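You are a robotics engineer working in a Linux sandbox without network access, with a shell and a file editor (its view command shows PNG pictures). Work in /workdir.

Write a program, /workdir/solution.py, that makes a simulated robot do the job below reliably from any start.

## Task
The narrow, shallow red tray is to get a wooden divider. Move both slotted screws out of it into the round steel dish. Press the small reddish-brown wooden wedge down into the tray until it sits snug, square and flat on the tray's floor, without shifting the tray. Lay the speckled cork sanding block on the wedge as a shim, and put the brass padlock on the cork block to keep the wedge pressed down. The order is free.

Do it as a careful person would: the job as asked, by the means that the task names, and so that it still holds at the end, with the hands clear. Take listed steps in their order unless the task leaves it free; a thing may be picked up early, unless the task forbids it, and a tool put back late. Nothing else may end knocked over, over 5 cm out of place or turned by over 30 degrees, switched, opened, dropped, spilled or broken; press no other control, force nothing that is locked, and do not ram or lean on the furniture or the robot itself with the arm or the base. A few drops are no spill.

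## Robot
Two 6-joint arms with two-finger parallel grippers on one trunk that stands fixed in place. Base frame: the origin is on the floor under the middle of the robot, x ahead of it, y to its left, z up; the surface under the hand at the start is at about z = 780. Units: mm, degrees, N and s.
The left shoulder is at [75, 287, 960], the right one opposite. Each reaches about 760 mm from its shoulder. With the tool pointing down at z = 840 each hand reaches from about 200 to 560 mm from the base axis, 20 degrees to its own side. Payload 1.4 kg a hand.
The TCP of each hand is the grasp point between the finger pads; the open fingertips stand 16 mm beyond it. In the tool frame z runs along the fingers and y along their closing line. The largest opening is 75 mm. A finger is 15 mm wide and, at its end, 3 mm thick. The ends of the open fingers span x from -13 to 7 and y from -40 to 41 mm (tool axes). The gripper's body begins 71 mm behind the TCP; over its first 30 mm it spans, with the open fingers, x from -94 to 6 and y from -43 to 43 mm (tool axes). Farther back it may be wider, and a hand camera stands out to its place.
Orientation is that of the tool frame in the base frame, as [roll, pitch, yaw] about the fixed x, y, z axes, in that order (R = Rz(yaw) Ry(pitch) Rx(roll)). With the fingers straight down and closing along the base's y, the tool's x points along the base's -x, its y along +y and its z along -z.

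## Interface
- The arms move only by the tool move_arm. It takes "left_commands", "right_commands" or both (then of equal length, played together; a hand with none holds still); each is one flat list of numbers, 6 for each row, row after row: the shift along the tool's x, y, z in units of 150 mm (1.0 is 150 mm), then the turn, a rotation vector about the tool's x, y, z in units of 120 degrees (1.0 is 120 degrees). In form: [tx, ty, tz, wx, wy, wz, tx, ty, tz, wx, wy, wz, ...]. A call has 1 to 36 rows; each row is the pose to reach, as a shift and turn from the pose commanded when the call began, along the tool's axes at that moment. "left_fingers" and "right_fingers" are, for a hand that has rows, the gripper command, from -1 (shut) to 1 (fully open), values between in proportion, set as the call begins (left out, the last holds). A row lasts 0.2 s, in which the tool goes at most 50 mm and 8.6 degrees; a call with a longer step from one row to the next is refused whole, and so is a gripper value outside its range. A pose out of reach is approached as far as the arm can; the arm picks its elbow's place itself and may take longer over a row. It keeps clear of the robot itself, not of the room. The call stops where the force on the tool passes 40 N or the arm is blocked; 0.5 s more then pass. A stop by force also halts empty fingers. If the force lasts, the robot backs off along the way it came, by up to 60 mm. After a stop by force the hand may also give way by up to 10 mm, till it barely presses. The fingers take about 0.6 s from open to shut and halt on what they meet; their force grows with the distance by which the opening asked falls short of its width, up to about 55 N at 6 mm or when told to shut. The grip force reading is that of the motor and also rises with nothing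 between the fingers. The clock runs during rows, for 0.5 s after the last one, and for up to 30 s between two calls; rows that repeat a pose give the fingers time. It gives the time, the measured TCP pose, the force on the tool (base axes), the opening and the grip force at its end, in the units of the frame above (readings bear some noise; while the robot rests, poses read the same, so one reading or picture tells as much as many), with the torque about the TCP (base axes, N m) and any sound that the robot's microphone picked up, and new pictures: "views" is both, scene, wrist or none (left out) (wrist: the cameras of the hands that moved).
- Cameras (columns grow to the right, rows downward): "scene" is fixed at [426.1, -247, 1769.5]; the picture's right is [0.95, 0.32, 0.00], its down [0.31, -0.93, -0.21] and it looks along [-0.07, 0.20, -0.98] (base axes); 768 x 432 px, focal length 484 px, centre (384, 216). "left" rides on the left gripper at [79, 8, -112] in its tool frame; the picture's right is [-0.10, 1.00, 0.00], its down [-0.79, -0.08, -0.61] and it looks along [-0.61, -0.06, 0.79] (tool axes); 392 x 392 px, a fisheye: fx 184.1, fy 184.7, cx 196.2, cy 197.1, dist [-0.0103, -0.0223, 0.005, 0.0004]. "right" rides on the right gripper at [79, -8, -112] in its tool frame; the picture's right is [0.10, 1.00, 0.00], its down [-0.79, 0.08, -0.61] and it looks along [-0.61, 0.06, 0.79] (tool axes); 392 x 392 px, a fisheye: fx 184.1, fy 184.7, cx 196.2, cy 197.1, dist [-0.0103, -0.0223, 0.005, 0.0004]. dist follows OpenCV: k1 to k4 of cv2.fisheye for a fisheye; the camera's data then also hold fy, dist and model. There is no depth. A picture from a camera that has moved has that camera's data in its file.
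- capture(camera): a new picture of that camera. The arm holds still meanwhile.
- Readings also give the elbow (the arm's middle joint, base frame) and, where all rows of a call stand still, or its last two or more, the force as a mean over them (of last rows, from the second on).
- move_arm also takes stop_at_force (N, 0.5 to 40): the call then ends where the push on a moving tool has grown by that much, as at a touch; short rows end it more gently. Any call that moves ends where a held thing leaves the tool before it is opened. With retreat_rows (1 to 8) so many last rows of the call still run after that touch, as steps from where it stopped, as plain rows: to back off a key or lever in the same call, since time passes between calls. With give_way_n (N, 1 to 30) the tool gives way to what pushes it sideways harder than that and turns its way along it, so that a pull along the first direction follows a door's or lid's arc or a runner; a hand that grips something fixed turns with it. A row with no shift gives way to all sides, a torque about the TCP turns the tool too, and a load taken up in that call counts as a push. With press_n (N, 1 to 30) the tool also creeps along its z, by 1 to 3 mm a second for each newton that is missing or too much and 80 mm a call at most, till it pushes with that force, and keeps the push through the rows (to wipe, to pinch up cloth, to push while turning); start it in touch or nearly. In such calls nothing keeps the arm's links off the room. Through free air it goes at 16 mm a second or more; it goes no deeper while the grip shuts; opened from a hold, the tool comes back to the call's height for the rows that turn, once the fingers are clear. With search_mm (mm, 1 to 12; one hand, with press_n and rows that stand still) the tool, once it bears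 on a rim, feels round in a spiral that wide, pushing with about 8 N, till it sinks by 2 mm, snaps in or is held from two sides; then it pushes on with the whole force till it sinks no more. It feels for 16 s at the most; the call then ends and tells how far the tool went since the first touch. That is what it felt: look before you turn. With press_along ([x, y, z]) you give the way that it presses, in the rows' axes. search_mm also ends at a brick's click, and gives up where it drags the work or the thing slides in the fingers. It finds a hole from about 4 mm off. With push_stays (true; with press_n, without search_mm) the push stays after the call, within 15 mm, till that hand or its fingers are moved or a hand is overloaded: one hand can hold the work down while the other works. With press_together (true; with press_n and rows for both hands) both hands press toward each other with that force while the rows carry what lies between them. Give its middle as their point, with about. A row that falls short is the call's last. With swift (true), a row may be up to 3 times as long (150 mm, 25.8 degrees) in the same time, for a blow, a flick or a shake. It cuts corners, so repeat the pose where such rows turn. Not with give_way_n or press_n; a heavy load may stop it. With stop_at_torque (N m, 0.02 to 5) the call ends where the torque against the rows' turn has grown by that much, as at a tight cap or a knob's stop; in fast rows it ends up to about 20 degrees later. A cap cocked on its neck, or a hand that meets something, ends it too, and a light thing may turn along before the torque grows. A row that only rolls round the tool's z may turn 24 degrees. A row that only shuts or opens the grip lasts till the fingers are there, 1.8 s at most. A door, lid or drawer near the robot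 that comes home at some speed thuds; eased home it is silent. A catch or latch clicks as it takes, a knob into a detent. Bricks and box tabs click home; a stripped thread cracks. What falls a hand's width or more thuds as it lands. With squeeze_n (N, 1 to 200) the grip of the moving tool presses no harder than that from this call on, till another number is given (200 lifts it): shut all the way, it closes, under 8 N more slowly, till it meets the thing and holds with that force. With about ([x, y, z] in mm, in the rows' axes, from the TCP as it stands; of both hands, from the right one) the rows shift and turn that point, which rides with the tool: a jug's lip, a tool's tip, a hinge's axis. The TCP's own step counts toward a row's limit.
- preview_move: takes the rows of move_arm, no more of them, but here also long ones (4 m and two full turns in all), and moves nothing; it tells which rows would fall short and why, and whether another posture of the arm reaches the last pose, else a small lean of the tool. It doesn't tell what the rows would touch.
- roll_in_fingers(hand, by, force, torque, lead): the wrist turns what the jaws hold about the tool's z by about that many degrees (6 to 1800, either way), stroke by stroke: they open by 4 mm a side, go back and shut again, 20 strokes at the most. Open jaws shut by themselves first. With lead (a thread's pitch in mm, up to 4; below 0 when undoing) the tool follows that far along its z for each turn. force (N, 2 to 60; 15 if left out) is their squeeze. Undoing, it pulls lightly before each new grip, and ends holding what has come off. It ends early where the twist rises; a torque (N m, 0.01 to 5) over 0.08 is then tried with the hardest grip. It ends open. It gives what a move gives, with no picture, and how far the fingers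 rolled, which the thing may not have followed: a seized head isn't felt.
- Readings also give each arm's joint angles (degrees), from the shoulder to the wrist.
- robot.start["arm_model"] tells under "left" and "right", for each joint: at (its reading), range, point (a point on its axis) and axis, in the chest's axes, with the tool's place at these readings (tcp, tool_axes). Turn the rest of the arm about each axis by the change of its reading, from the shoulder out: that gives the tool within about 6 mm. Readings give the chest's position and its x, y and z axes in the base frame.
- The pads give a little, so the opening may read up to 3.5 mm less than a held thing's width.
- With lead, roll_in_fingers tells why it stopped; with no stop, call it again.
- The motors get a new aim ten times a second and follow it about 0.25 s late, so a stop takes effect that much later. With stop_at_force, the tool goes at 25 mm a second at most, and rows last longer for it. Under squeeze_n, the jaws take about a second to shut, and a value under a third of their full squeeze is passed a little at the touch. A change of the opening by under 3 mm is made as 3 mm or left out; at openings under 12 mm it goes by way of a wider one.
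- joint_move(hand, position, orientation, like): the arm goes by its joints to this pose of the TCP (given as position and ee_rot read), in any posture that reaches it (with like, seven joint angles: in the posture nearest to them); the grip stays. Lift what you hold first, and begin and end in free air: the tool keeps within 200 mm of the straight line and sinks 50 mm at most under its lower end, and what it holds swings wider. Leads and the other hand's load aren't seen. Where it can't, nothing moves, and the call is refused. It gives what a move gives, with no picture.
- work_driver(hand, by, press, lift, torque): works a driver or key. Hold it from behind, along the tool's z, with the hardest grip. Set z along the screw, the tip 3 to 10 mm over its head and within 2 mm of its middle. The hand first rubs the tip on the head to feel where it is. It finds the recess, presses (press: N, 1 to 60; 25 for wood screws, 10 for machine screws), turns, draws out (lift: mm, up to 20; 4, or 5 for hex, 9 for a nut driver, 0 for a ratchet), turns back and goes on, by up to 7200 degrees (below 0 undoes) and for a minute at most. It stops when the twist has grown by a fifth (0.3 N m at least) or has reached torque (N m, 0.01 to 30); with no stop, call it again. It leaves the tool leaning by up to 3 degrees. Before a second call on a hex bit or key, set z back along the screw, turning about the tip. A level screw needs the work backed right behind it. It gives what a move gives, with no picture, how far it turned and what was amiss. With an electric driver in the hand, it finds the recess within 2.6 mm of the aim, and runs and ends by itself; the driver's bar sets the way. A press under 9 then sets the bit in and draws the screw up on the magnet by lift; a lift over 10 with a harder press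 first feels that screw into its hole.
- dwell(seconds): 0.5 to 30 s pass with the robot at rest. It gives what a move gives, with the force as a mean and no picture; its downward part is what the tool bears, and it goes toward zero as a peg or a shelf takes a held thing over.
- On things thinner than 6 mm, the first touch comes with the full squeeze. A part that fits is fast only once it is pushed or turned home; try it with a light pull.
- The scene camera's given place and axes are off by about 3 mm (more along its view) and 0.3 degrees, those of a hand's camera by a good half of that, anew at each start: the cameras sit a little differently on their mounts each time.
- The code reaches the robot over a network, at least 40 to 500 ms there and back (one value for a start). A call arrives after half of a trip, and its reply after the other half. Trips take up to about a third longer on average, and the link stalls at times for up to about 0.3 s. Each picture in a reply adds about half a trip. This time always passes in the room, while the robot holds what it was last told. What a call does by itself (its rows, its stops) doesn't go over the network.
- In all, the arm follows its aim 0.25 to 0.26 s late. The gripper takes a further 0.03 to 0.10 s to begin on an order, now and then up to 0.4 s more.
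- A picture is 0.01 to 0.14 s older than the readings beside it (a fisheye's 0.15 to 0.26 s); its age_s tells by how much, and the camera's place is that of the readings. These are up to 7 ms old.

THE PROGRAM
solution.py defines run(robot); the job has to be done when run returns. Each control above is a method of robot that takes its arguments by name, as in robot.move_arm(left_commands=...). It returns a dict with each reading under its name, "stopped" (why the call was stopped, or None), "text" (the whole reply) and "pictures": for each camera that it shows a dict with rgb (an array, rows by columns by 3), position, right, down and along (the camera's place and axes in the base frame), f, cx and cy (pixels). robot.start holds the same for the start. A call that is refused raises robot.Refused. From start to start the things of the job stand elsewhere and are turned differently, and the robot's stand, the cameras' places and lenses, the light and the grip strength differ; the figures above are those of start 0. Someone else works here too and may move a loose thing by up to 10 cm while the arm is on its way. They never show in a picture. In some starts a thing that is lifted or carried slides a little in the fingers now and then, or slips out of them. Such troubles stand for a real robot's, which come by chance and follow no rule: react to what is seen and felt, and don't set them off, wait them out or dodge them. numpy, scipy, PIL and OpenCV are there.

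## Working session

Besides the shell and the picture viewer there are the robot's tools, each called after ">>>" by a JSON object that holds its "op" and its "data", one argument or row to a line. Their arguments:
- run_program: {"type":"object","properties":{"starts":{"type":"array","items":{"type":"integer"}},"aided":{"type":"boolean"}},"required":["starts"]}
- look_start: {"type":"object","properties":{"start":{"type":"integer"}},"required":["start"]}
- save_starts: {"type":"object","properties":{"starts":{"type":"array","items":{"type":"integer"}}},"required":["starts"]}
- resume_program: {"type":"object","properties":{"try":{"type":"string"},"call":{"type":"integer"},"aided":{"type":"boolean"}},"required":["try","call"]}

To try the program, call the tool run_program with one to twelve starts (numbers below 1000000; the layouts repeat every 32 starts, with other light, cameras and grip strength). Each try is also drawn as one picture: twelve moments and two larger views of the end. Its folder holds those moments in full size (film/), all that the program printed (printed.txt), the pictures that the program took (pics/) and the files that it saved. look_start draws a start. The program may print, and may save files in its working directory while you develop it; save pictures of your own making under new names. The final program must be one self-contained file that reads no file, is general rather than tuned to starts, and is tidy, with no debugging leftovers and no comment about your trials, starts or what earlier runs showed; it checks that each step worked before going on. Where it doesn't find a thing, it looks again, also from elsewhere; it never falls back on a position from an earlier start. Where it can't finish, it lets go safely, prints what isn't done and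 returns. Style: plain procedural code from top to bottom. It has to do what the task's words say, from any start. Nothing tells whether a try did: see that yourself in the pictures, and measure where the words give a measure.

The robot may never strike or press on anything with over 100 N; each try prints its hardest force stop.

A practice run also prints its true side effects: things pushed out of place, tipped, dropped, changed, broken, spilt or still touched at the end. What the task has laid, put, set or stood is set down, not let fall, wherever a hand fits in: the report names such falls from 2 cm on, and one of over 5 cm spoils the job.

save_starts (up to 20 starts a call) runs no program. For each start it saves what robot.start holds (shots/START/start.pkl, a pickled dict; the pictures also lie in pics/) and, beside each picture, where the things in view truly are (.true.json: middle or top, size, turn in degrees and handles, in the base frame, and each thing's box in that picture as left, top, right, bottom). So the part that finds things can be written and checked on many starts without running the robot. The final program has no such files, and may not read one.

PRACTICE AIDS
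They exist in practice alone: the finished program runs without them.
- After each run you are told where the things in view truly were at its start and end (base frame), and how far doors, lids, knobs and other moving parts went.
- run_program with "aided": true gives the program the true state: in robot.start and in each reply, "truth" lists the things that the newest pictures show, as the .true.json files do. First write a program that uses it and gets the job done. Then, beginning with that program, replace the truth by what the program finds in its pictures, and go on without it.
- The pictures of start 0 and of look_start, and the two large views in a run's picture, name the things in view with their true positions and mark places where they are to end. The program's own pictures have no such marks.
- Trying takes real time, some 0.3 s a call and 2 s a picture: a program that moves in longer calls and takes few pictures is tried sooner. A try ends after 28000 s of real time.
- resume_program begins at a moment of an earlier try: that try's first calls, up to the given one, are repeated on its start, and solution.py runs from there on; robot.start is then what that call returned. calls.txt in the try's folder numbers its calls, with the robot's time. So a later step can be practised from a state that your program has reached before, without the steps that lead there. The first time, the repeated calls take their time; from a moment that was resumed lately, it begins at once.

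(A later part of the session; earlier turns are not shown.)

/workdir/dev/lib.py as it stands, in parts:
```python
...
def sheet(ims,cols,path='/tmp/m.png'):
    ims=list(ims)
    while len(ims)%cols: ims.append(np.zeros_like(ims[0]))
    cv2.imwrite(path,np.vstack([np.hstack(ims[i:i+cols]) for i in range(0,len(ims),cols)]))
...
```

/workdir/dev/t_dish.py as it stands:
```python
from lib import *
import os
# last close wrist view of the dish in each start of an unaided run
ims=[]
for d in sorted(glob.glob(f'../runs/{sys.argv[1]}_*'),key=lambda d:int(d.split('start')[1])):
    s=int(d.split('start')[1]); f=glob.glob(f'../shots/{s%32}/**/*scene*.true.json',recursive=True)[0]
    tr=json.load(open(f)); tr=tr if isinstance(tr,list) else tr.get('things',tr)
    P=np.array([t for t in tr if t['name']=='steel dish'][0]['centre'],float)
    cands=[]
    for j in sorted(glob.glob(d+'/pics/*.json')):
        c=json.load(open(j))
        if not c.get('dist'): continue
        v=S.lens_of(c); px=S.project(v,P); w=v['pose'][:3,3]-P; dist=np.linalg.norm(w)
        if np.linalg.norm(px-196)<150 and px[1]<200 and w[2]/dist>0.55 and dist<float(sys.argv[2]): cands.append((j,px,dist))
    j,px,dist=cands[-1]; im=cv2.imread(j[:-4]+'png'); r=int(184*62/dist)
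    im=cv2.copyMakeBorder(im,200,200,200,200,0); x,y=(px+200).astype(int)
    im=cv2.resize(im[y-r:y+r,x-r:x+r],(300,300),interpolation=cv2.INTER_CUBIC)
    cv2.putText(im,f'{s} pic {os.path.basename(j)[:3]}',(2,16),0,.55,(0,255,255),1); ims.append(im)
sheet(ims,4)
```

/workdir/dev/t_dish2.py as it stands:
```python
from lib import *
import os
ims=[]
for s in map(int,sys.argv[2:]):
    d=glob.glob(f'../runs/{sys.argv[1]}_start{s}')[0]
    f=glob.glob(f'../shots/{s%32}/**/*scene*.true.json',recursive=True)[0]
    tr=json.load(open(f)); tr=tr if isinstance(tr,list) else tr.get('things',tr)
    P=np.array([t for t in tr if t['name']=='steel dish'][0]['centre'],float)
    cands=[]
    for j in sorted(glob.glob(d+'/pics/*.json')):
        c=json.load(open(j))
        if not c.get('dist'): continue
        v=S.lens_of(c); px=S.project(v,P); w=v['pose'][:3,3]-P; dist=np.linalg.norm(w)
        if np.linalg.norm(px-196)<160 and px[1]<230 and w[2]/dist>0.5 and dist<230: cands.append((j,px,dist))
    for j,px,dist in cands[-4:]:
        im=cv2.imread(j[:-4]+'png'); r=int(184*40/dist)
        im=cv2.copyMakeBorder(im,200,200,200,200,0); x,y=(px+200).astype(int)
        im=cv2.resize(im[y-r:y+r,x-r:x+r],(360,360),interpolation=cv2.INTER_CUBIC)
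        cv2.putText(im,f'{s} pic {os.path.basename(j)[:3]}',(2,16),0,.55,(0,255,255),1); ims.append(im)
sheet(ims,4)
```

>>> {"op": "run_program", "data": {
  "starts": [222,223,224,225,226,227,228,229,230,231]
}}

```text
start 222: the program ran to its end; ended at 258 s after 77 calls; force stops 0; side effects: none; picture: runs/038_start222/film.png
truly, at the start (base frame, mm): steel dish middle [533.0, 77.0, 790.0], turned 96.0 degrees; wood offcut middle [384.0, -62.0, 789.0], turned -149.0 degrees; screw tray top [524.0, -83.0, 784.0], turned 9.0 degrees; sanding block middle [453.0, -244.0, 795.0], turned -23.0 degrees; padlock middle [331.0, 34.0, 787.0], turned 163.0 degrees; stay nut middle [516.0, 64.0, 788.0], turned 121.0 degrees; stay nut middle [531.0, 98.0, 788.0], turned 96.0 degrees; stay nut middle [552.0, 69.0, 788.0], turned 146.0 degrees; red screw tray middle [524.0, -83.0, 786.0], turned 9.0 degrees; middle bench drawer middle [440.0, 60.0, 650.0], slid to 0.0 (shut 0.0, open 328.0); near latch rod of the blue locker door middle [662.0, 262.0, 793.0], slid to 0.0 (shut 0.0, open 16.0)
truly, at the end (base frame, mm): steel dish middle [533.0, 77.0, 790.0], turned 96.0 degrees; wood offcut middle [521.0, -85.0, 793.0], turned 100.0 degrees; screw tray top [524.0, -83.0, 784.0], turned 9.0 degrees; sanding block middle [524.0, -87.0, 817.0], turned 10.0 degrees; padlock middle [514.0, -88.0, 839.0], turned 99.0 degrees; right bench drawer middle [440.0, -434.0, 650.0], slid to 0.0 (shut 0.0, open 328.0); left bench drawer middle [441.0, 553.0, 650.0], slid to 0.0 (shut 0.0, open 328.0); punch middle [660.0, -485.0, 791.0], turned -3.0 degrees; hardwood block middle [640.0, -385.0, 805.0], turned -177.0 degrees
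truly, parts that move: middle bench drawer slides from 0 (shut) to 328 (open) mm: 0 at the start, 0 to 0 on the way, 0 at the end; near latch rod of the blue locker door slides from 0 (shut) to 16 (open) mm: 0 at the start, 0 to 0 on the way, 0 at the end; left bench drawer slides from 0 (shut) to 328 (open) mm: 0 at the start, 0 to 0 on the way, 0 at the end; right bench drawer slides from 0 (shut) to 328 (open) mm: 0 at the start, 0 to 0 on the way, 0 at the end; latch spindle of the blue locker door turns from 0 (shut) to 60 (open) degrees: 0 at the start, 0 to 0 on the way, 0 at the end
The job is done.

start 223: the program ran to its end; ended at 297 s after 102 calls; force stops 0; side effects: none; picture: runs/038_start223/film.png
truly, at the start (base frame, mm): slotted screw middle [574.0, -71.0, 791.0], turned 125.0 degrees; steel dish middle [521.0, 119.0, 790.0], turned 18.0 degrees; slotted screw middle [547.0, -34.0, 791.0], turned 125.0 degrees; wood offcut middle [410.0, -90.0, 789.0], turned -179.0 degrees; screw tray top [562.0, -54.0, 784.0], turned 125.0 degrees; sanding block middle [578.0, -201.0, 795.0], turned -169.0 degrees; padlock middle [434.0, -9.0, 787.0], turned -86.0 degrees; stay nut middle [505.0, 133.0, 788.0], turned 43.0 degrees; stay nut middle [517.0, 98.0, 788.0], turned 68.0 degrees; stay nut middle [541.0, 125.0, 788.0], turned 18.0 degrees; red screw tray middle [562.0, -54.0, 786.0], turned 125.0 degrees; middle bench drawer middle [490.0, 10.0, 650.0], slid to 0.0 (shut 0.0, open 328.0)
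truly, at the end (base frame, mm): steel dish middle [521.0, 119.0, 790.0], turned 18.0 degrees; slotted screw middle [521.0, 117.0, 787.0], turned 100.0 degrees; wood offcut middle [562.0, -56.0, 793.0], turned -144.0 degrees; screw tray top [562.0, -54.0, 784.0], turned 125.0 degrees; sanding block middle [566.0, -55.0, 817.0], turned -145.0 degrees; padlock middle [568.0, -52.0, 839.0], turned -54.0 degrees; right bench drawer middle [490.0, -484.0, 650.0], slid to 0.0 (shut 0.0, open 328.0); left bench drawer middle [491.0, 503.0, 650.0], slid to 0.0 (shut 0.0, open 328.0); stay nut middle [505.0, 133.0, 788.0], turned 43.0 degrees
truly, parts that move: middle bench drawer slides from 0 (shut) to 328 (open) mm: 0 at the start, 0 to 0 on the way, 0 at the end; left bench drawer slides from 0 (shut) to 328 (open) mm: 0 at the start, 0 to 0 on the way, 0 at the end; right bench drawer slides from 0 (shut) to 328 (open) mm: 0 at the start, 0 to 0 on the way, 0 at the end; near latch rod of the blue locker door slides from 0 (shut) to 16 (open) mm: 0 at the start, 0 to 0 on the way, 0 at the end; latch spindle of the blue locker door turns from 0 (shut) to 60 (open) degrees: 0 at the start, 0 to 0 on the way, 0 at the end
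The job is done.

start 224: the program ran to its end; ended at 200 s after 72 calls; force stops 0; side effects: none; picture: runs/038_start224/film.png
truly, at the start (base frame, mm): steel dish middle [474.0, 86.0, 790.0], turned 159.0 degrees; wood offcut middle [329.0, -1.0, 789.0], turned 147.0 degrees; screw tray top [526.0, -88.0, 784.0], turned 5.0 degrees; sanding block middle [486.0, -318.0, 795.0], turned -129.0 degrees; padlock middle [320.0, -90.0, 787.0], turned -148.0 degrees; stay nut middle [454.0, 93.0, 788.0], turned 159.0 degrees; red screw tray middle [526.0, -88.0, 786.0], turned 5.0 degrees; stay nut middle [477.0, 65.0, 788.0], turned -176.0 degrees; stay nut middle [490.0, 99.0, 788.0], turned -151.0 degrees; hardwood block middle [640.0, -385.0, 805.0], turned -177.0 degrees; middle bench drawer middle [440.0, 60.0, 650.0], slid to 0.0 (shut 0.0, open 328.0); right bench drawer middle [440.0, -434.0, 650.0], slid to 0.0 (shut 0.0, open 328.0); punch middle [660.0, -485.0, 791.0], turned -3.0 degrees
truly, at the end (base frame, mm): steel dish middle [474.0, 86.0, 790.0], turned 159.0 degrees; wood offcut middle [525.0, -90.0, 793.0], turned 96.0 degrees; screw tray top [526.0, -88.0, 784.0], turned 5.0 degrees; sanding block middle [522.0, -93.0, 817.0], turned -175.0 degrees; padlock middle [515.0, -94.0, 839.0], turned 95.0 degrees; right bench drawer middle [440.0, -434.0, 650.0], slid to 0.0 (shut 0.0, open 328.0); left bench drawer middle [441.0, 553.0, 650.0], slid to 0.0 (shut 0.0, open 328.0); punch middle [660.0, -485.0, 791.0], turned -3.0 degrees; hardwood block middle [640.0, -385.0, 805.0], turned -177.0 degrees; stay nut middle [454.0, 93.0, 788.0], turned 159.0 degrees
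truly, parts that move: middle bench drawer slides from 0 (shut) to 328 (open) mm: 0 at the start, 0 to 0 on the way, 0 at the end; right bench drawer slides from 0 (shut) to 328 (open) mm: 0 at the start, 0 to 0 on the way, 0 at the end; left bench drawer slides from 0 (shut) to 328 (open) mm: 0 at the start, 0 to 0 on the way, 0 at the end; near latch rod of the blue locker door slides from 0 (shut) to 16 (open) mm: 0 at the start, 0 to 0 on the way, 0 at the end; latch spindle of the blue locker door turns from 0 (shut) to 60 (open) degrees: 0 at the start, 0 to 0 on the way, 0 at the end
The job is done.

start 225: the program ran to its end; ended at 425 s after 127 calls; force stops 0; side effects: none; picture: runs/038_start225/film.png
truly, at the start (base frame, mm): slotted screw middle [648.0, -74.0, 791.0], turned 170.0 degrees; steel dish middle [624.0, 72.0, 790.0], turned -156.0 degrees; slotted screw middle [603.0, -66.0, 791.0], turned 170.0 degrees; wood offcut middle [467.0, -75.0, 789.0], turned 134.0 degrees; screw tray top [628.0, -70.0, 784.0], turned 170.0 degrees; sanding block middle [487.0, -209.0, 795.0], turned 101.0 degrees; padlock middle [433.0, 111.0, 787.0], turned -7.0 degrees; stay nut middle [605.0, 63.0, 788.0], turned -156.0 degrees; red screw tray middle [628.0, -70.0, 786.0], turned 170.0 degrees; stay nut middle [626.0, 93.0, 788.0], turned -106.0 degrees; stay nut middle [641.0, 60.0, 788.0], turned -131.0 degrees; middle bench drawer middle [540.0, 60.0, 650.0], slid to 0.0 (shut 0.0, open 328.0)
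truly, at the end (base frame, mm): steel dish middle [624.0, 72.0, 790.0], turned -156.0 degrees; wood offcut middle [630.0, -68.0, 793.0], turned 81.0 degrees; screw tray top [628.0, -69.0, 784.0], turned 170.0 degrees; sanding block middle [627.0, -70.0, 817.0], turned 19.0 degrees; padlock middle [631.0, -70.0, 839.0], turned -70.0 degrees; right bench drawer middle [540.0, -434.0, 650.0], slid to 0.0 (shut 0.0, open 328.0)
truly, parts that move: middle bench drawer slides from 0 (shut) to 328 (open) mm: 0 at the start, 0 to 0 on the way, 0 at the end; right bench drawer slides from 0 (shut) to 328 (open) mm: 0 at the start, 0 to 0 on the way, 0 at the end; near latch rod of the blue locker door slides from 0 (shut) to 16 (open) mm: 0 at the start, 0 to 0 on the way, 0 at the end; latch spindle of the blue locker door turns from 0 (shut) to 60 (open) degrees: 0 at the start, 0 to 0 on the way, 0 at the end
The job is done.

start 226: the program ran to its end; ended at 354 s after 100 calls; force stops 0; side effects: none; picture: runs/038_start226/film.png
truly, at the start (base frame, mm): steel dish middle [475.0, 258.0, 790.0], turned 13.0 degrees; wood offcut middle [536.0, -109.0, 789.0], turned -11.0 degrees; screw tray top [567.0, 22.0, 784.0], turned 162.0 degrees; sanding block middle [534.0, -249.0, 795.0], turned 80.0 degrees; padlock middle [378.0, 94.0, 787.0], turned -24.0 degrees; stay nut middle [469.0, 238.0, 788.0], turned 63.0 degrees; stay nut middle [461.0, 273.0, 788.0], turned 38.0 degrees; stay nut middle [496.0, 262.0, 788.0], turned 13.0 degrees; red screw tray middle [567.0, 22.0, 786.0], turned 162.0 degrees; middle bench drawer middle [490.0, 110.0, 650.0], slid to 0.0 (shut 0.0, open 328.0)
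truly, at the end (base frame, mm): steel dish middle [475.0, 258.0, 790.0], turned 13.0 degrees; slotted screw middle [478.0, 251.0, 790.0], turned -155.0 degrees; wood offcut middle [565.0, 23.0, 793.0], turned 74.0 degrees; screw tray top [567.0, 22.0, 784.0], turned 162.0 degrees; sanding block middle [561.0, 20.0, 817.0], turned 27.0 degrees; padlock middle [556.0, 23.0, 839.0], turned 74.0 degrees; stay nut middle [461.0, 273.0, 788.0], turned 38.0 degrees; stay nut middle [469.0, 238.0, 788.0], turned 63.0 degrees; stay nut middle [496.0, 262.0, 788.0], turned 13.0 degrees; right bench drawer middle [490.0, -384.0, 650.0], slid to 0.0 (shut 0.0, open 328.0); left bench drawer middle [491.0, 603.0, 650.0], slid to 0.0 (shut 0.0, open 328.0)
truly, parts that move: middle bench drawer slides from 0 (shut) to 328 (open) mm: 0 at the start, 0 to 0 on the way, 0 at the end; left bench drawer slides from 0 (shut) to 328 (open) mm: 0 at the start, 0 to 0 on the way, 0 at the end; right bench drawer slides from 0 (shut) to 328 (open) mm: 0 at the start, 0 to 0 on the way, 0 at the end; near latch rod of the blue locker door slides from 0 (shut) to 16 (open) mm: 0 at the start, 0 to 0 on the way, 0 at the end; latch spindle of the blue locker door turns from 0 (shut) to 60 (open) degrees: 0 at the start, 0 to 0 on the way, 0 at the end
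The job is done.

start 227: the program ran to its end; ended at 225 s after 74 calls; force stops 0; side effects: none; picture: runs/038_start227/film.png
truly, at the start (base frame, mm): slotted screw middle [507.0, -127.0, 791.0], turned 17.0 degrees; steel dish middle [479.0, 55.0, 790.0], turned -174.0 degrees; slotted screw middle [550.0, -114.0, 791.0], turned 17.0 degrees; wood offcut middle [314.0, -205.0, 789.0], turned 88.0 degrees; screw tray top [526.0, -121.0, 784.0], turned 17.0 degrees; sanding block middle [418.0, -268.0, 795.0], turned 35.0 degrees; padlock middle [363.0, -24.0, 787.0], turned -142.0 degrees; stay nut middle [458.0, 53.0, 788.0], turned -174.0 degrees; stay nut middle [491.0, 38.0, 788.0], turned -149.0 degrees; stay nut middle [487.0, 74.0, 788.0], turned -124.0 degrees; red screw tray middle [526.0, -121.0, 786.0], turned 17.0 degrees; middle bench drawer middle [440.0, 10.0, 650.0], slid to 0.0 (shut 0.0, open 328.0); right bench drawer middle [440.0, -483.0, 650.0], slid to 0.0 (shut 0.0, open 328.0); hardwood block middle [640.0, -435.0, 805.0], turned -177.0 degrees
truly, at the end (base frame, mm): slotted screw middle [474.0, 58.0, 791.0], turned 47.0 degrees; steel dish middle [479.0, 55.0, 790.0], turned -174.0 degrees; slotted screw middle [486.0, 58.0, 787.0], turned 9.0 degrees; wood offcut middle [523.0, -123.0, 793.0], turned 106.0 degrees; screw tray top [526.0, -121.0, 784.0], turned 17.0 degrees; sanding block middle [523.0, -127.0, 817.0], turned 17.0 degrees; padlock middle [516.0, -128.0, 839.0], turned 107.0 degrees; right bench drawer middle [440.0, -483.0, 650.0], slid to 0.0 (shut 0.0, open 328.0); left bench drawer middle [440.0, 503.0, 650.0], slid to 0.0 (shut 0.0, open 328.0); hardwood block middle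 [640.0, -435.0, 805.0], turned -177.0 degrees; punch middle [660.0, -534.0, 791.0], turned -3.0 degrees
truly, parts that move: middle bench drawer slides from 0 (shut) to 328 (open) mm: 0 at the start, 0 to 0 on the way, 0 at the end; right bench drawer slides from 0 (shut) to 328 (open) mm: 0 at the start, 0 to 0 on the way, 0 at the end; left bench drawer slides from 0 (shut) to 328 (open) mm: 0 at the start, 0 to 0 on the way, 0 at the end; near latch rod of the blue locker door slides from 0 (shut) to 16 (open) mm: 0 at the start, 0 to 0 on the way, 0 at the end
The job is done.

start 228: the program ran to its end; ended at 551 s after 160 calls; force stops 0; side effects: none; picture: runs/038_start228/film.png
truly, at the start (base frame, mm): steel dish middle [578.0, 251.0, 790.0], turned 179.0 degrees; wood offcut middle [458.0, -61.0, 789.0], turned 154.0 degrees; screw tray top [625.0, 14.0, 784.0], turned 163.0 degrees; sanding block middle [625.0, -156.0, 795.0], turned 27.0 degrees; padlock middle [458.0, 254.0, 787.0], turned -73.0 degrees; stay nut middle [557.0, 251.0, 788.0], turned 179.0 degrees; stay nut middle [588.0, 232.0, 788.0], turned -156.0 degrees; stay nut middle [589.0, 269.0, 788.0], turned -131.0 degrees; red screw tray middle [625.0, 14.0, 786.0], turned 163.0 degrees; middle bench drawer middle [540.0, 160.0, 650.0], slid to 0.0 (shut 0.0, open 328.0)
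truly, at the end (base frame, mm): steel dish middle [578.0, 251.0, 790.0], turned 179.0 degrees; wood offcut middle [630.0, 12.0, 793.0], turned 74.0 degrees; screw tray top [627.0, 14.0, 784.0], turned 163.0 degrees; sanding block middle [635.0, 10.0, 817.0], turned 29.0 degrees; padlock middle [634.0, 7.0, 839.0], turned -106.0 degrees; stay nut middle [557.0, 251.0, 788.0], turned 179.0 degrees; stay nut middle [589.0, 269.0, 788.0], turned -131.0 degrees; stay nut middle [588.0, 232.0, 788.0], turned -156.0 degrees; right bench drawer middle [540.0, -334.0, 650.0], slid to 0.0 (shut 0.0, open 328.0); narrow cupboard door middle [355.0, -808.0, 748.0], turned to 86.0 degrees (shut 0.0, open 88.0)
truly, parts that move: middle bench drawer slides from 0 (shut) to 328 (open) mm: 0 at the start, 0 to 0 on the way, 0 at the end; narrow cupboard door turns from 0 (shut) to 88 (open) degrees: 86 at the start, 86 to 86 on the way, 86 at the end; near latch rod of the blue locker door slides from 0 (shut) to 16 (open) mm: 0 at the start, 0 to 0 on the way, 0 at the end; right bench drawer slides from 0 (shut) to 328 (open) mm: 0 at the start, 0 to 0 on the way, 0 at the end; latch spindle of the blue locker door turns from 0 (shut) to 60 (open) degrees: 0 at the start, 0 to 0 on the way, 0 at the end; left bench drawer slides from 0 (shut) to 328 (open) mm: 0 at the start, 0 to 0 on the way, 0 at the end
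The job is done.

start 229: the program ran to its end; ended at 209 s after 76 calls; force stops 0; side effects: none; picture: runs/038_start229/film.png
truly, at the start (base frame, mm): slotted screw middle [535.0, -135.0, 791.0], turned -143.0 degrees; steel dish middle [483.0, 117.0, 790.0], turned 10.0 degrees; slotted screw middle [499.0, -162.0, 791.0], turned -143.0 degrees; wood offcut middle [515.0, -4.0, 789.0], turned -11.0 degrees; screw tray top [519.0, -147.0, 784.0], turned -143.0 degrees; sanding block middle [404.0, -281.0, 795.0], turned 7.0 degrees; padlock middle [322.0, -10.0, 787.0], turned 88.0 degrees; stay nut middle [469.0, 133.0, 788.0], turned 35.0 degrees; stay nut middle [476.0, 97.0, 788.0], turned 60.0 degrees; stay nut middle [504.0, 121.0, 788.0], turned 10.0 degrees; red screw tray middle [519.0, -147.0, 786.0], turned -143.0 degrees; middle bench drawer middle [440.0, 60.0, 650.0], slid to 0.0 (shut 0.0, open 328.0); hardwood block middle [640.0, -385.0, 805.0], turned -177.0 degrees; right bench drawer middle [440.0, -434.0, 650.0], slid to 0.0 (shut 0.0, open 328.0); near latch rod of the blue locker door middle [662.0, 262.0, 793.0], slid to 0.0 (shut 0.0, open 16.0); punch middle [660.0, -485.0, 791.0], turned -3.0 degrees
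truly, at the end (base frame, mm): slotted screw middle [482.0, 109.0, 790.0], turned -107.0 degrees; steel dish middle [483.0, 117.0, 790.0], turned 10.0 degrees; wood offcut middle [515.0, -147.0, 793.0], turned -54.0 degrees; screw tray top [519.0, -147.0, 784.0], turned -143.0 degrees; sanding block middle [515.0, -144.0, 817.0], turned 37.0 degrees; padlock middle [509.0, -148.0, 839.0], turned 127.0 degrees; right bench drawer middle [440.0, -434.0, 650.0], slid to 0.0 (shut 0.0, open 328.0); left bench drawer middle [441.0, 553.0, 650.0], slid to 0.0 (shut 0.0, open 328.0); punch middle [660.0, -485.0, 791.0], turned -3.0 degrees; stay nut middle [469.0, 133.0, 788.0], turned 35.0 degrees; hardwood block middle [640.0, -385.0, 805.0], turned -177.0 degrees; red screw tray middle [519.0, -147.0, 786.0], turned -143.0 degrees; stay nut middle [504.0, 121.0, 788.0], turned 10.0 degrees
truly, parts that move: middle bench drawer slides from 0 (shut) to 328 (open) mm: 0 at the start, 0 to 0 on the way, 0 at the end; right bench drawer slides from 0 (shut) to 328 (open) mm: 0 at the start, 0 to 0 on the way, 0 at the end; near latch rod of the blue locker door slides from 0 (shut) to 16 (open) mm: 0 at the start, 0 to 0 on the way, 0 at the end; left bench drawer slides from 0 (shut) to 328 (open) mm: 0 at the start, 0 to 0 on the way, 0 at the end
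The job is done.

start 230: the program ran to its end; ended at 249 s after 82 calls; force stops 0; side effects: none; picture: runs/038_start230/film.png
truly, at the start (base frame, mm): slotted screw middle [512.0, -66.0, 791.0], turned -5.0 degrees; steel dish middle [532.0, 65.0, 790.0], turned -6.0 degrees; slotted screw middle [557.0, -70.0, 791.0], turned -5.0 degrees; wood offcut middle [417.0, 5.0, 789.0], turned -94.0 degrees; screw tray top [532.0, -68.0, 784.0], turned -5.0 degrees; sanding block middle [496.0, -217.0, 795.0], turned -74.0 degrees; padlock middle [381.0, 92.0, 787.0], turned 40.0 degrees; stay nut middle [523.0, 84.0, 788.0], turned 19.0 degrees; stay nut middle [520.0, 48.0, 788.0], turned 44.0 degrees; red screw tray middle [532.0, -68.0, 786.0], turned -5.0 degrees; stay nut middle [553.0, 62.0, 788.0], turned -6.0 degrees; middle bench drawer middle [440.0, 60.0, 650.0], slid to 0.0 (shut 0.0, open 328.0); near latch rod of the blue locker door middle [662.0, 262.0, 793.0], slid to 0.0 (shut 0.0, open 16.0)
truly, at the end (base frame, mm): steel dish middle [532.0, 65.0, 790.0], turned -6.0 degrees; slotted screw middle [540.0, 67.0, 791.0], turned 10.0 degrees; wood offcut middle [534.0, -68.0, 793.0], turned -96.0 degrees; screw tray top [533.0, -68.0, 784.0], turned -5.0 degrees; sanding block middle [535.0, -65.0, 817.0], turned -6.0 degrees; padlock middle [541.0, -62.0, 839.0], turned -65.0 degrees; right bench drawer middle [440.0, -434.0, 650.0], slid to 0.0 (shut 0.0, open 328.0); left bench drawer middle [441.0, 553.0, 650.0], slid to 0.0 (shut 0.0, open 328.0); punch middle [660.0, -485.0, 791.0], turned -3.0 degrees; hardwood block middle [640.0, -385.0, 805.0], turned -177.0 degrees
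truly, parts that move: middle bench drawer slides from 0 (shut) to 328 (open) mm: 0 at the start, 0 to 0 on the way, 0 at the end; near latch rod of the blue locker door slides from 0 (shut) to 16 (open) mm: 0 at the start, 0 to 0 on the way, 0 at the end; left bench drawer slides from 0 (shut) to 328 (open) mm: 0 at the start, 0 to 0 on the way, 0 at the end; right bench drawer slides from 0 (shut) to 328 (open) mm: 0 at the start, 0 to 0 on the way, 0 at the end; latch spindle of the blue locker door turns from 0 (shut) to 60 (open) degrees: 0 at the start, 0 to 0 on the way, 0 at the end
The job is done.

start 231: the program ran to its end; ended at 233 s after 87 calls; force stops 0; side effects: none; picture: runs/038_start231/film.png
truly, at the start (base frame, mm): slotted screw middle [500.0, -105.0, 791.0], turned 150.0 degrees; steel dish middle [414.0, 57.0, 790.0], turned -173.0 degrees; slotted screw middle [461.0, -83.0, 791.0], turned 150.0 degrees; wood offcut middle [358.0, -201.0, 789.0], turned 164.0 degrees; screw tray top [483.0, -95.0, 784.0], turned 150.0 degrees; sanding block middle [398.0, -317.0, 795.0], turned 49.0 degrees; padlock middle [263.0, -119.0, 787.0], turned 2.0 degrees; stay nut middle [393.0, 54.0, 788.0], turned -173.0 degrees; stay nut middle [427.0, 40.0, 788.0], turned -148.0 degrees; stay nut middle [422.0, 76.0, 788.0], turned -123.0 degrees; red screw tray middle [483.0, -95.0, 786.0], turned 150.0 degrees; hardwood block middle [590.0, -435.0, 805.0], turned -177.0 degrees; middle bench drawer middle [390.0, 10.0, 650.0], slid to 0.0 (shut 0.0, open 328.0); right bench drawer middle [390.0, -483.0, 650.0], slid to 0.0 (shut 0.0, open 328.0); punch middle [610.0, -535.0, 791.0], turned -3.0 degrees; near latch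 rod of the blue locker door middle [612.0, 212.0, 793.0], slid to 0.0 (shut 0.0, open 16.0)
truly, at the end (base frame, mm): slotted screw middle [417.0, 65.0, 791.0], turned 161.0 degrees; steel dish middle [414.0, 57.0, 790.0], turned -173.0 degrees; slotted screw middle [426.0, 56.0, 788.0], turned 126.0 degrees; wood offcut middle [482.0, -96.0, 793.0], turned 61.0 degrees; screw tray top [483.0, -95.0, 784.0], turned 150.0 degrees; sanding block middle [481.0, -97.0, 817.0], turned 59.0 degrees; padlock middle [484.0, -92.0, 839.0], turned -30.0 degrees; right bench drawer middle [390.0, -483.0, 650.0], slid to 0.0 (shut 0.0, open 328.0); left bench drawer middle [391.0, 503.0, 650.0], slid to 0.0 (shut 0.0, open 328.0); hardwood block middle [590.0, -435.0, 805.0], turned -177.0 degrees; punch middle [610.0, -535.0, 791.0], turned -3.0 degrees; stay nut middle [422.0, 76.0, 788.0], turned -123.0 degrees; blue lock cover middle [660.0, 525.0, 798.0], turned -88.0 degrees
truly, parts that move: middle bench drawer slides from 0 (shut) to 328 (open) mm: 0 at the start, 0 to 0 on the way, 0 at the end; right bench drawer slides from 0 (shut) to 328 (open) mm: 0 at the start, 0 to 0 on the way, 0 at the end; near latch rod of the blue locker door slides from 0 (shut) to 16 (open) mm: 0 at the start, 0 to 0 on the way, 0 at the end; left bench drawer slides from 0 (shut) to 328 (open) mm: 0 at the start, 0 to 0 on the way, 0 at the end
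The job is done.
```

```bash
cd /workdir/dev; python t_dish.py 037 185; cp /tmp/m.png /tmp/m37.png; python t_dish.py 038 185; cp /tmp/m.png /tmp/m38.png; for d in ../runs/03[678]_*; do echo -n "$(basename $d | cut -d_ -f2): thud $(grep -ci thud $d/calls.txt) | "; done; echo; head -c 900 ../runs/038_start228/calls.txt
```

```text
start200: thud 0 | start201: thud 0 | start202: thud 0 | start203: thud 0 | start204: thud 0 | start205: thud 0 | start206: thud 0 | start207: thud 0 | start208: thud 0 | start209: thud 0 | start210: thud 0 | start211: thud 0 | start212: thud 0 | start213: thud 0 | start214: thud 0 | start215: thud 0 | start216: thud 0 | start217: thud 0 | start218: thud 0 | start219: thud 0 | start220: thud 0 | start221: thud 0 | start222: thud 0 | start223: thud 0 | start224: thud 0 | start225: thud 0 | start226: thud 0 | start227: thud 0 | start228: thud 0 | start229: thud 0 | start230: thud 0 | start231: thud 0 | 
1 5.2 s move_arm
2 11.2 s move_arm
3 11.6 s capture
4 21.6 s move_arm
5 25.8 s move_arm
6 33.0 s move_arm
7 40.4 s move_arm
8 43.0 s move_arm
9 45.8 s move_arm
10 50.2 s move_arm
11 53.3 s move_arm
12 56.7 s move_arm
13 64.3 s move_arm
14 71.3 s move_arm
15 74.4 s move_arm
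16 77.6 s move_arm
17 80.6 s move_arm
18 82.4 s move_arm
19 84.5 s move_arm
20 87.2 s move_arm
21 89.4 s move_arm
22 94.2 s move_arm
23 96.5 s move_arm
24 98.5 s move_arm
25 100.1 s move_arm
26 102.2 s move_arm
27 104.6 s move_arm
28 108.8 s move_arm
29 112.9 s move_arm
30 120.0 s move_arm
31 127.4 s move_arm
32 130.0 s move_arm
33 133.0 s move_arm
34 137.4 s move_arm
35 144.1 s move_arm
36 147.0 s move_arm
37 151.3 s move_arm
38 158.0 s move_arm
39 162.0 s move_arm
40 164.6 s move_arm
41 167.5 s move_arm
42 170.0 s move_arm
43 172.5 s move_arm
44 175.0 s move_arm
45 177.7 s move_arm
46 179.0 s move_arm
47 182.8 s move
```

View /tmp/m37.png

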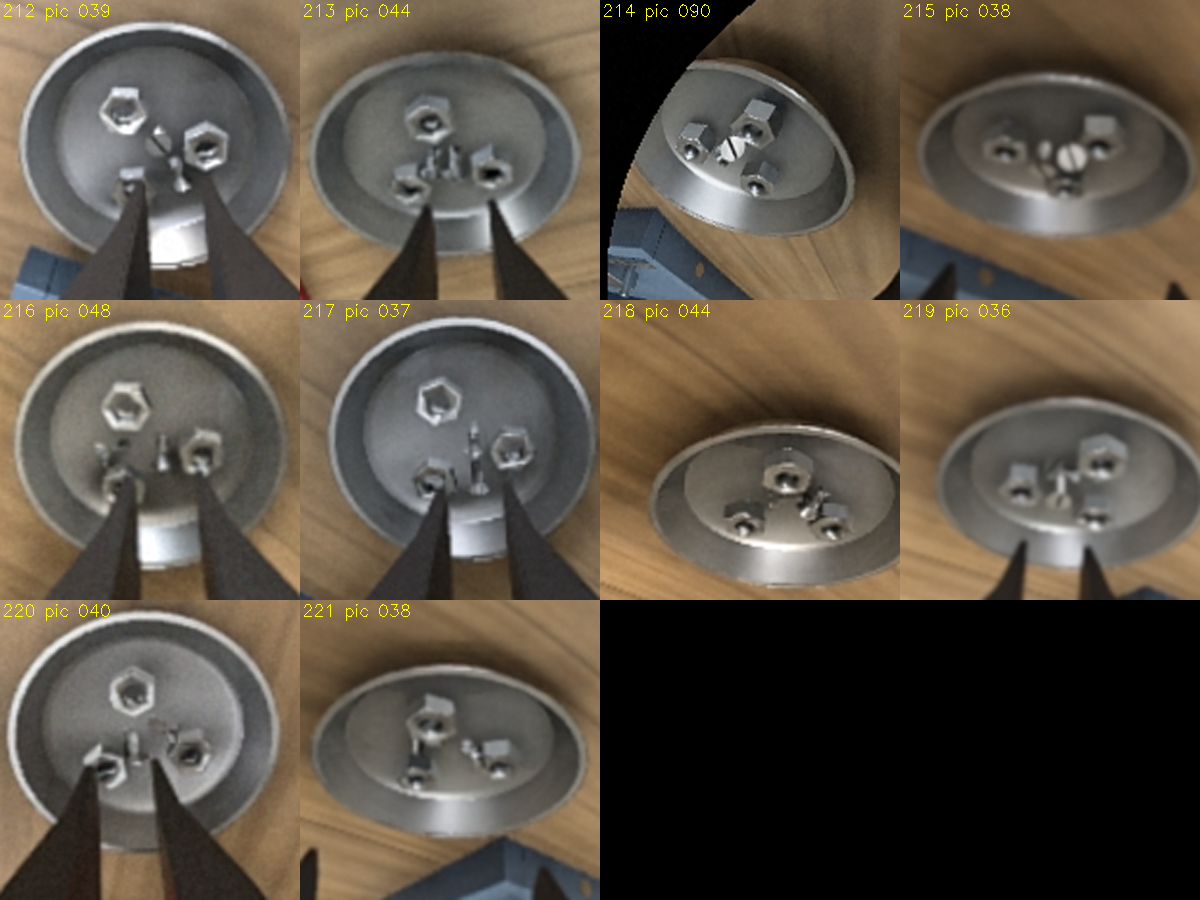

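View /tmp/m38.png

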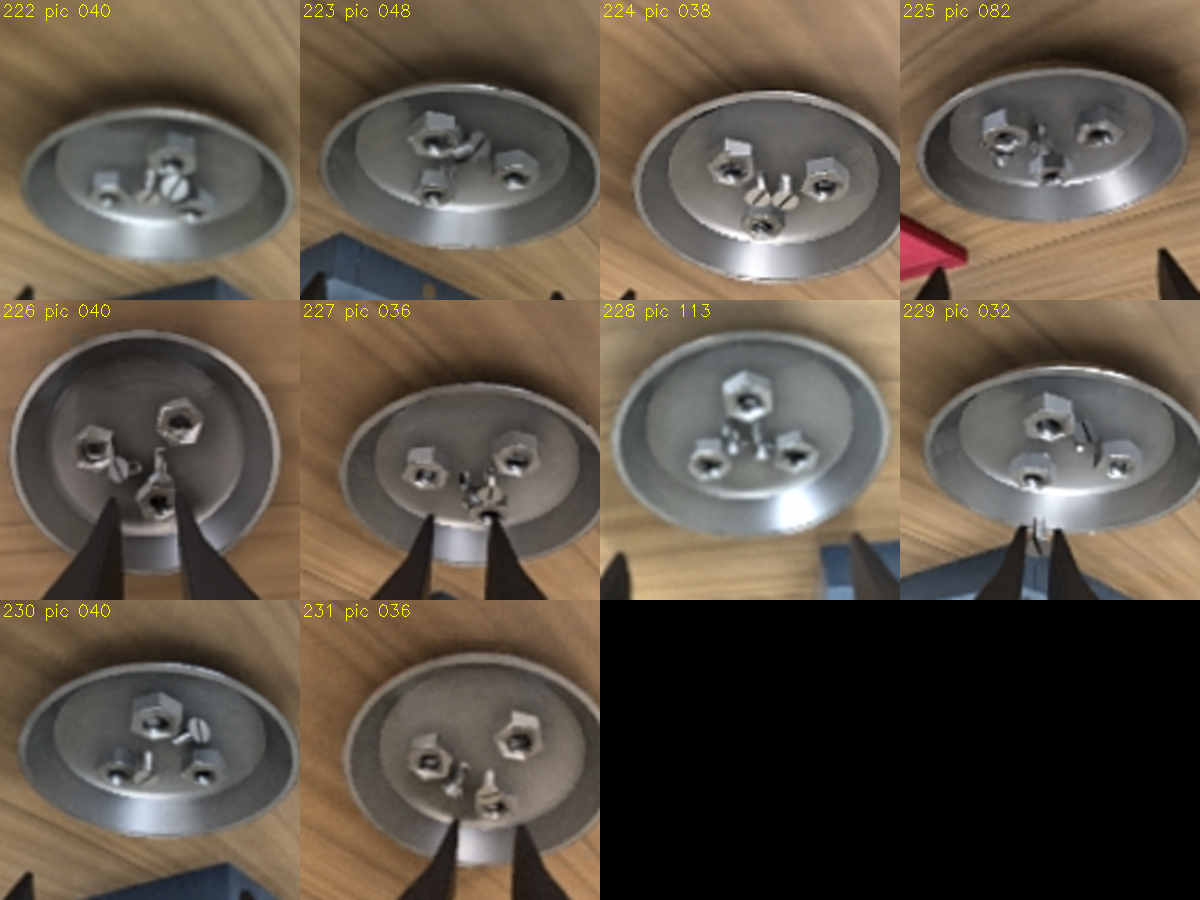

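View /workdir/runs/038_start228/film.png

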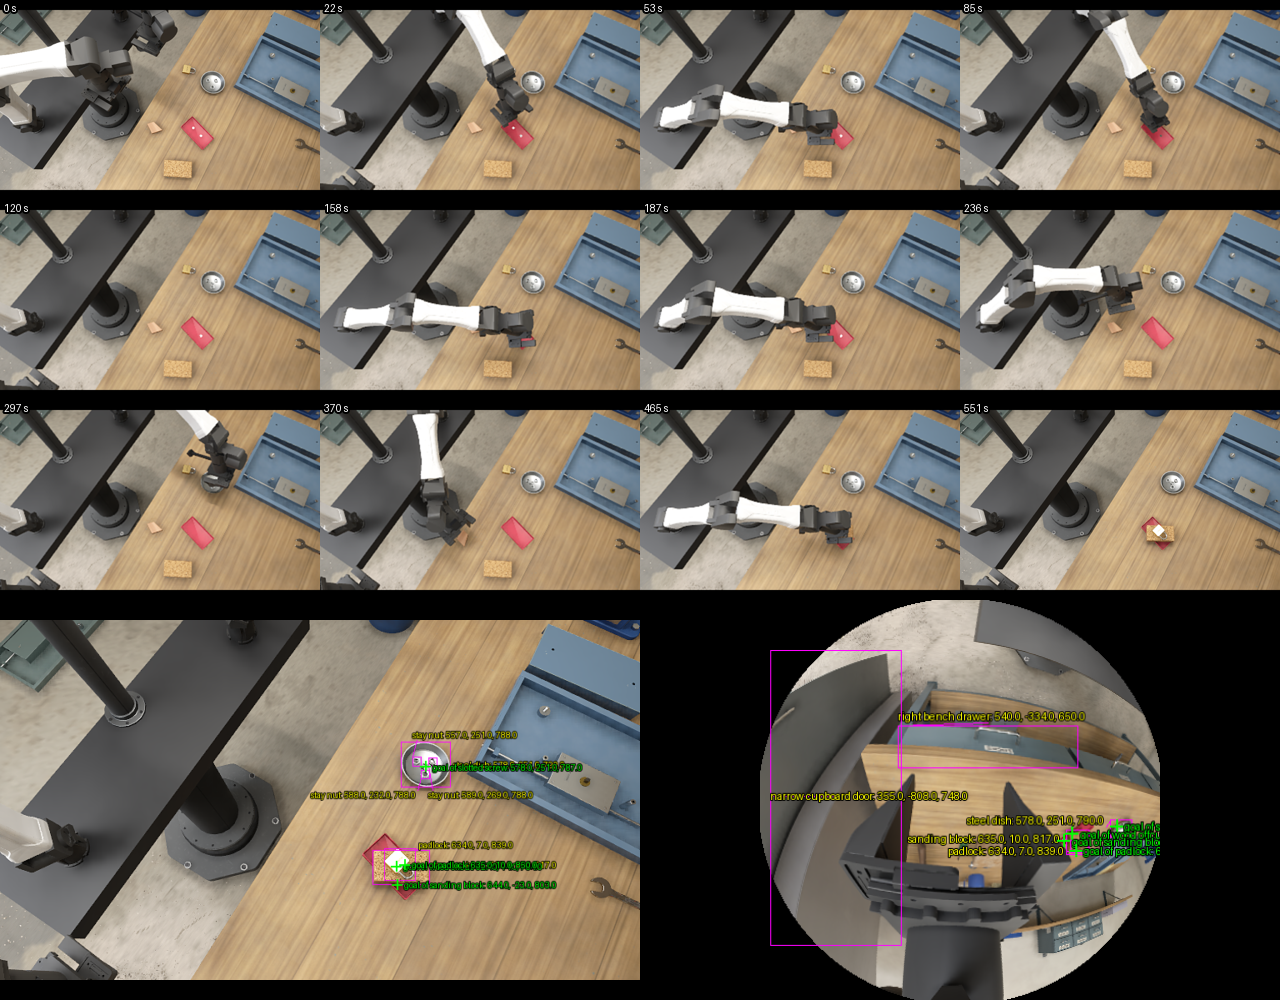

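```bash
cd /workdir/dev; python t_dish2.py 037 214 218 219; cp /tmp/m.png /tmp/m37.png; sed -i 's/np.linalg.norm(px-196)<160 and px\[1\]<230 and w\[2\]\/dist>0.5 and dist<230/np.linalg.norm(px-196)<170 and px[1]<230 and w[2]\/dist>0.45 and dist<215/' t_dish2.py; python t_dish2.py 038 223 225 229; cp /tmp/m.png /tmp/m38.png
```

```text
(no output)
```

View /tmp/m37.png

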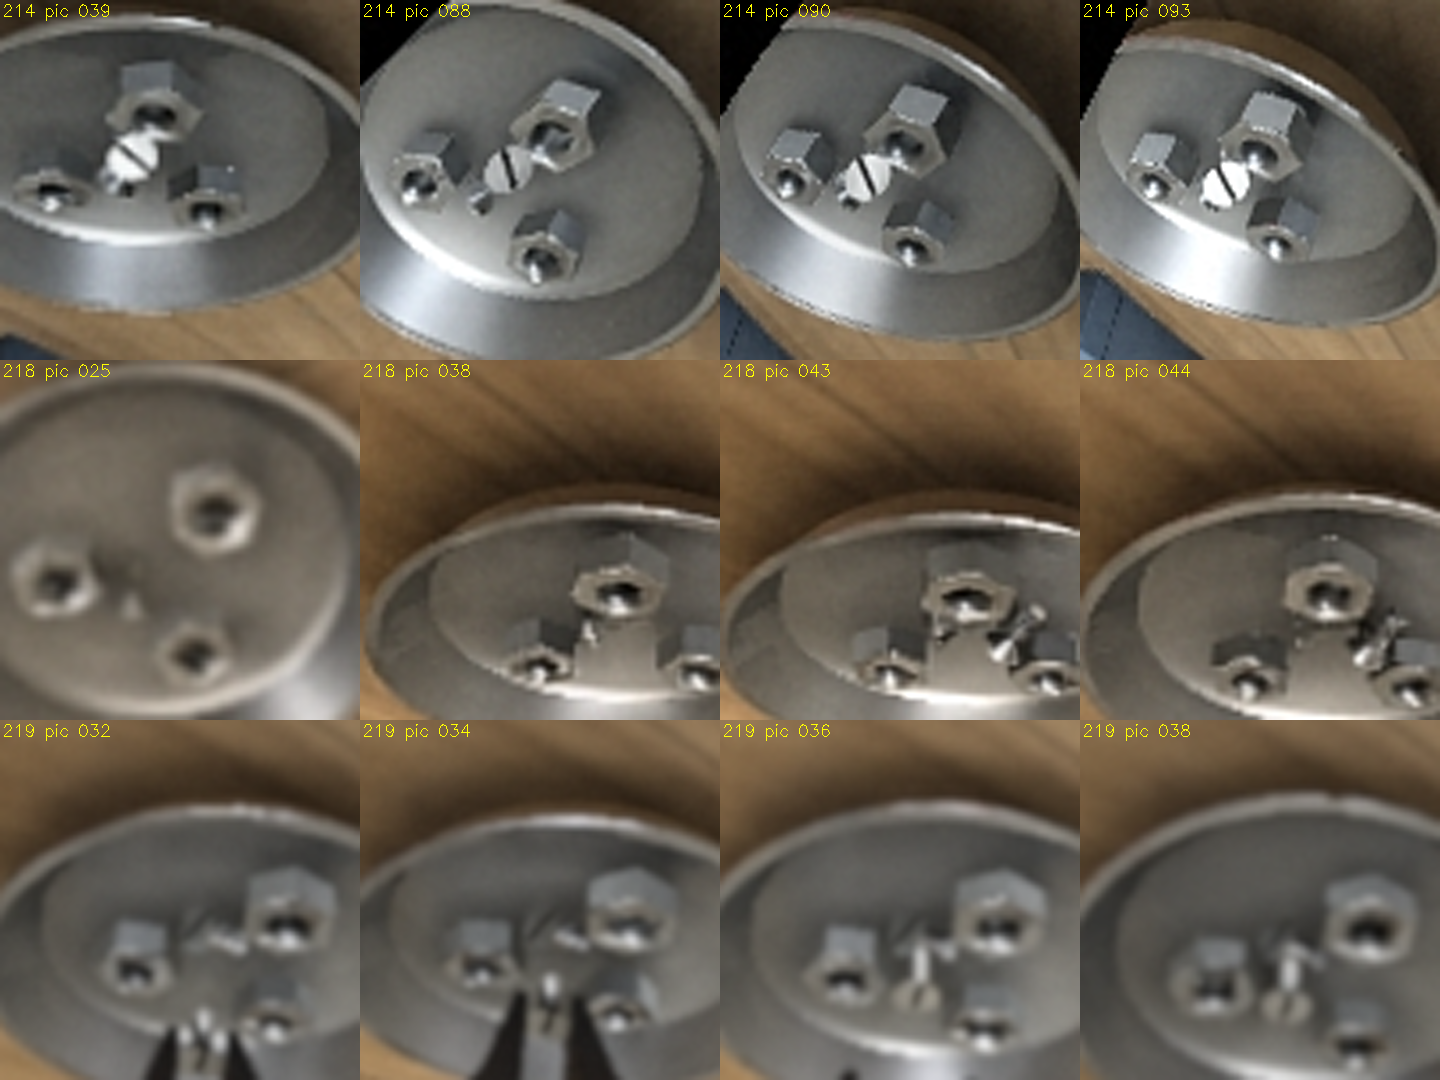

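View /tmp/m38.png

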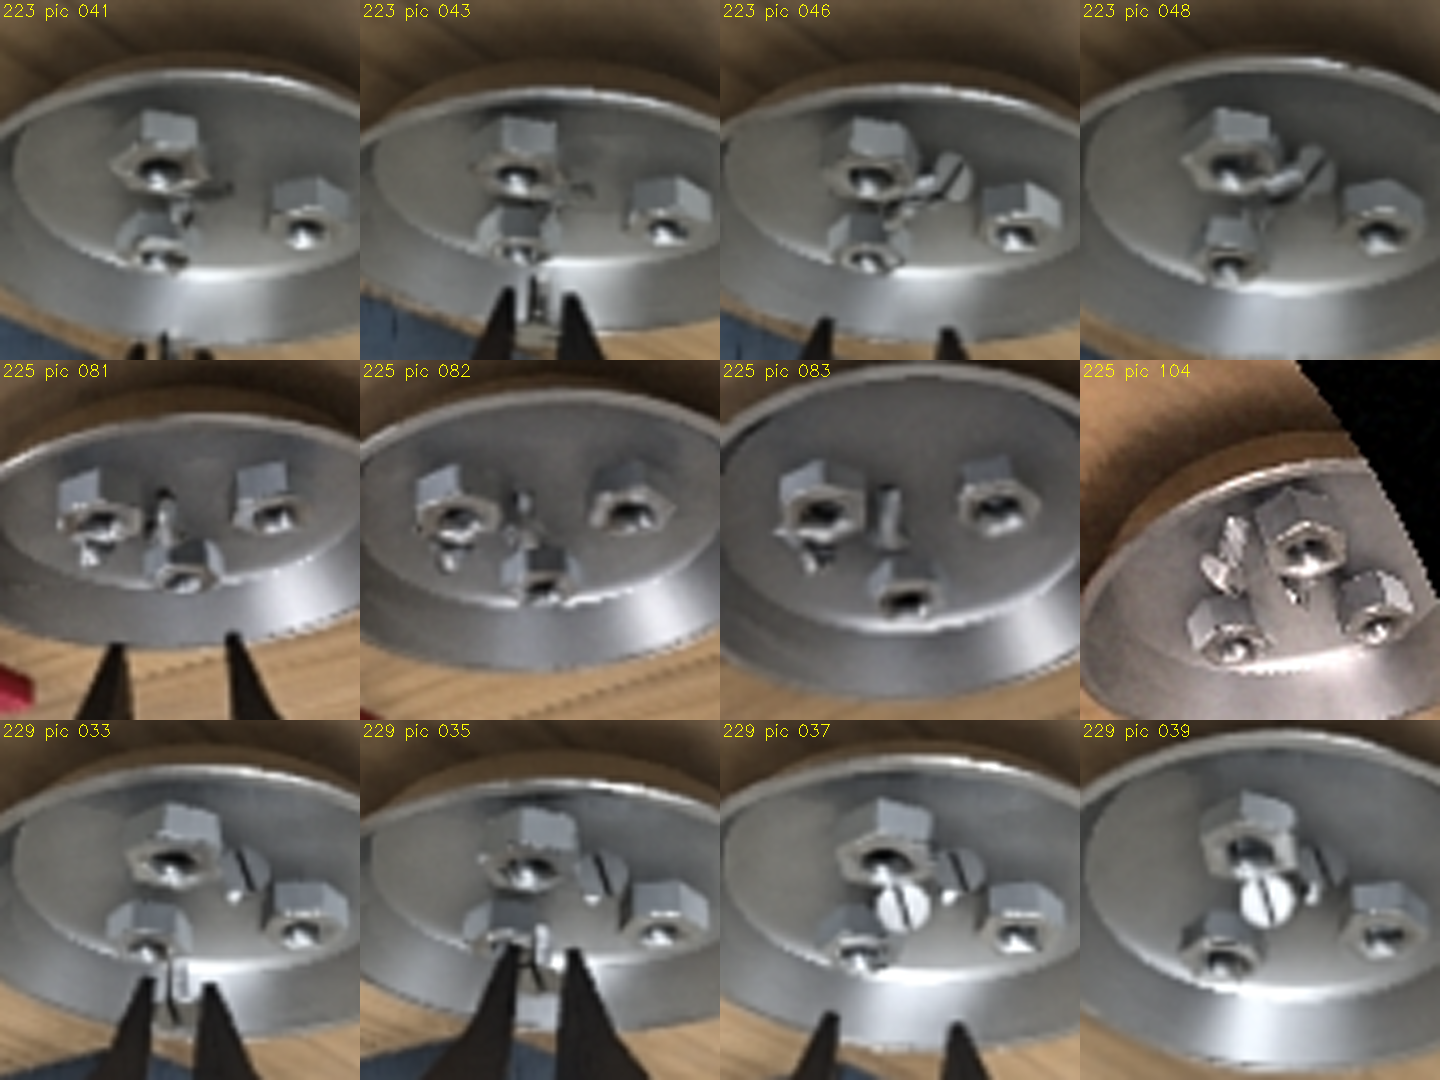

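```bash
cd /workdir/dev; cat > t_strip.py <<'EOF'
from lib import *
import os
s=sys.argv[1]; d=glob.glob(f'../runs/03[678]_start{s}')[0]; ims=[]
for p in sorted(glob.glob(d+'/pics/*.png')):
    b=os.path.basename(p)
    if 'scene' in b: continue
    im=cv2.resize(cv2.imread(p)[60:300,76:316],(120,120),interpolation=cv2.INTER_AREA)
    cv2.putText(im,b[:3]+b[4].upper(),(2,11),0,.38,(0,255,255),1); ims.append(im)
sheet(ims,13)
EOF
for s in 220 210 223 226 225 228; do python t_strip.py $s; cp /tmp/m.png /tmp/s$s.png; done
```

```text
(no output)
```

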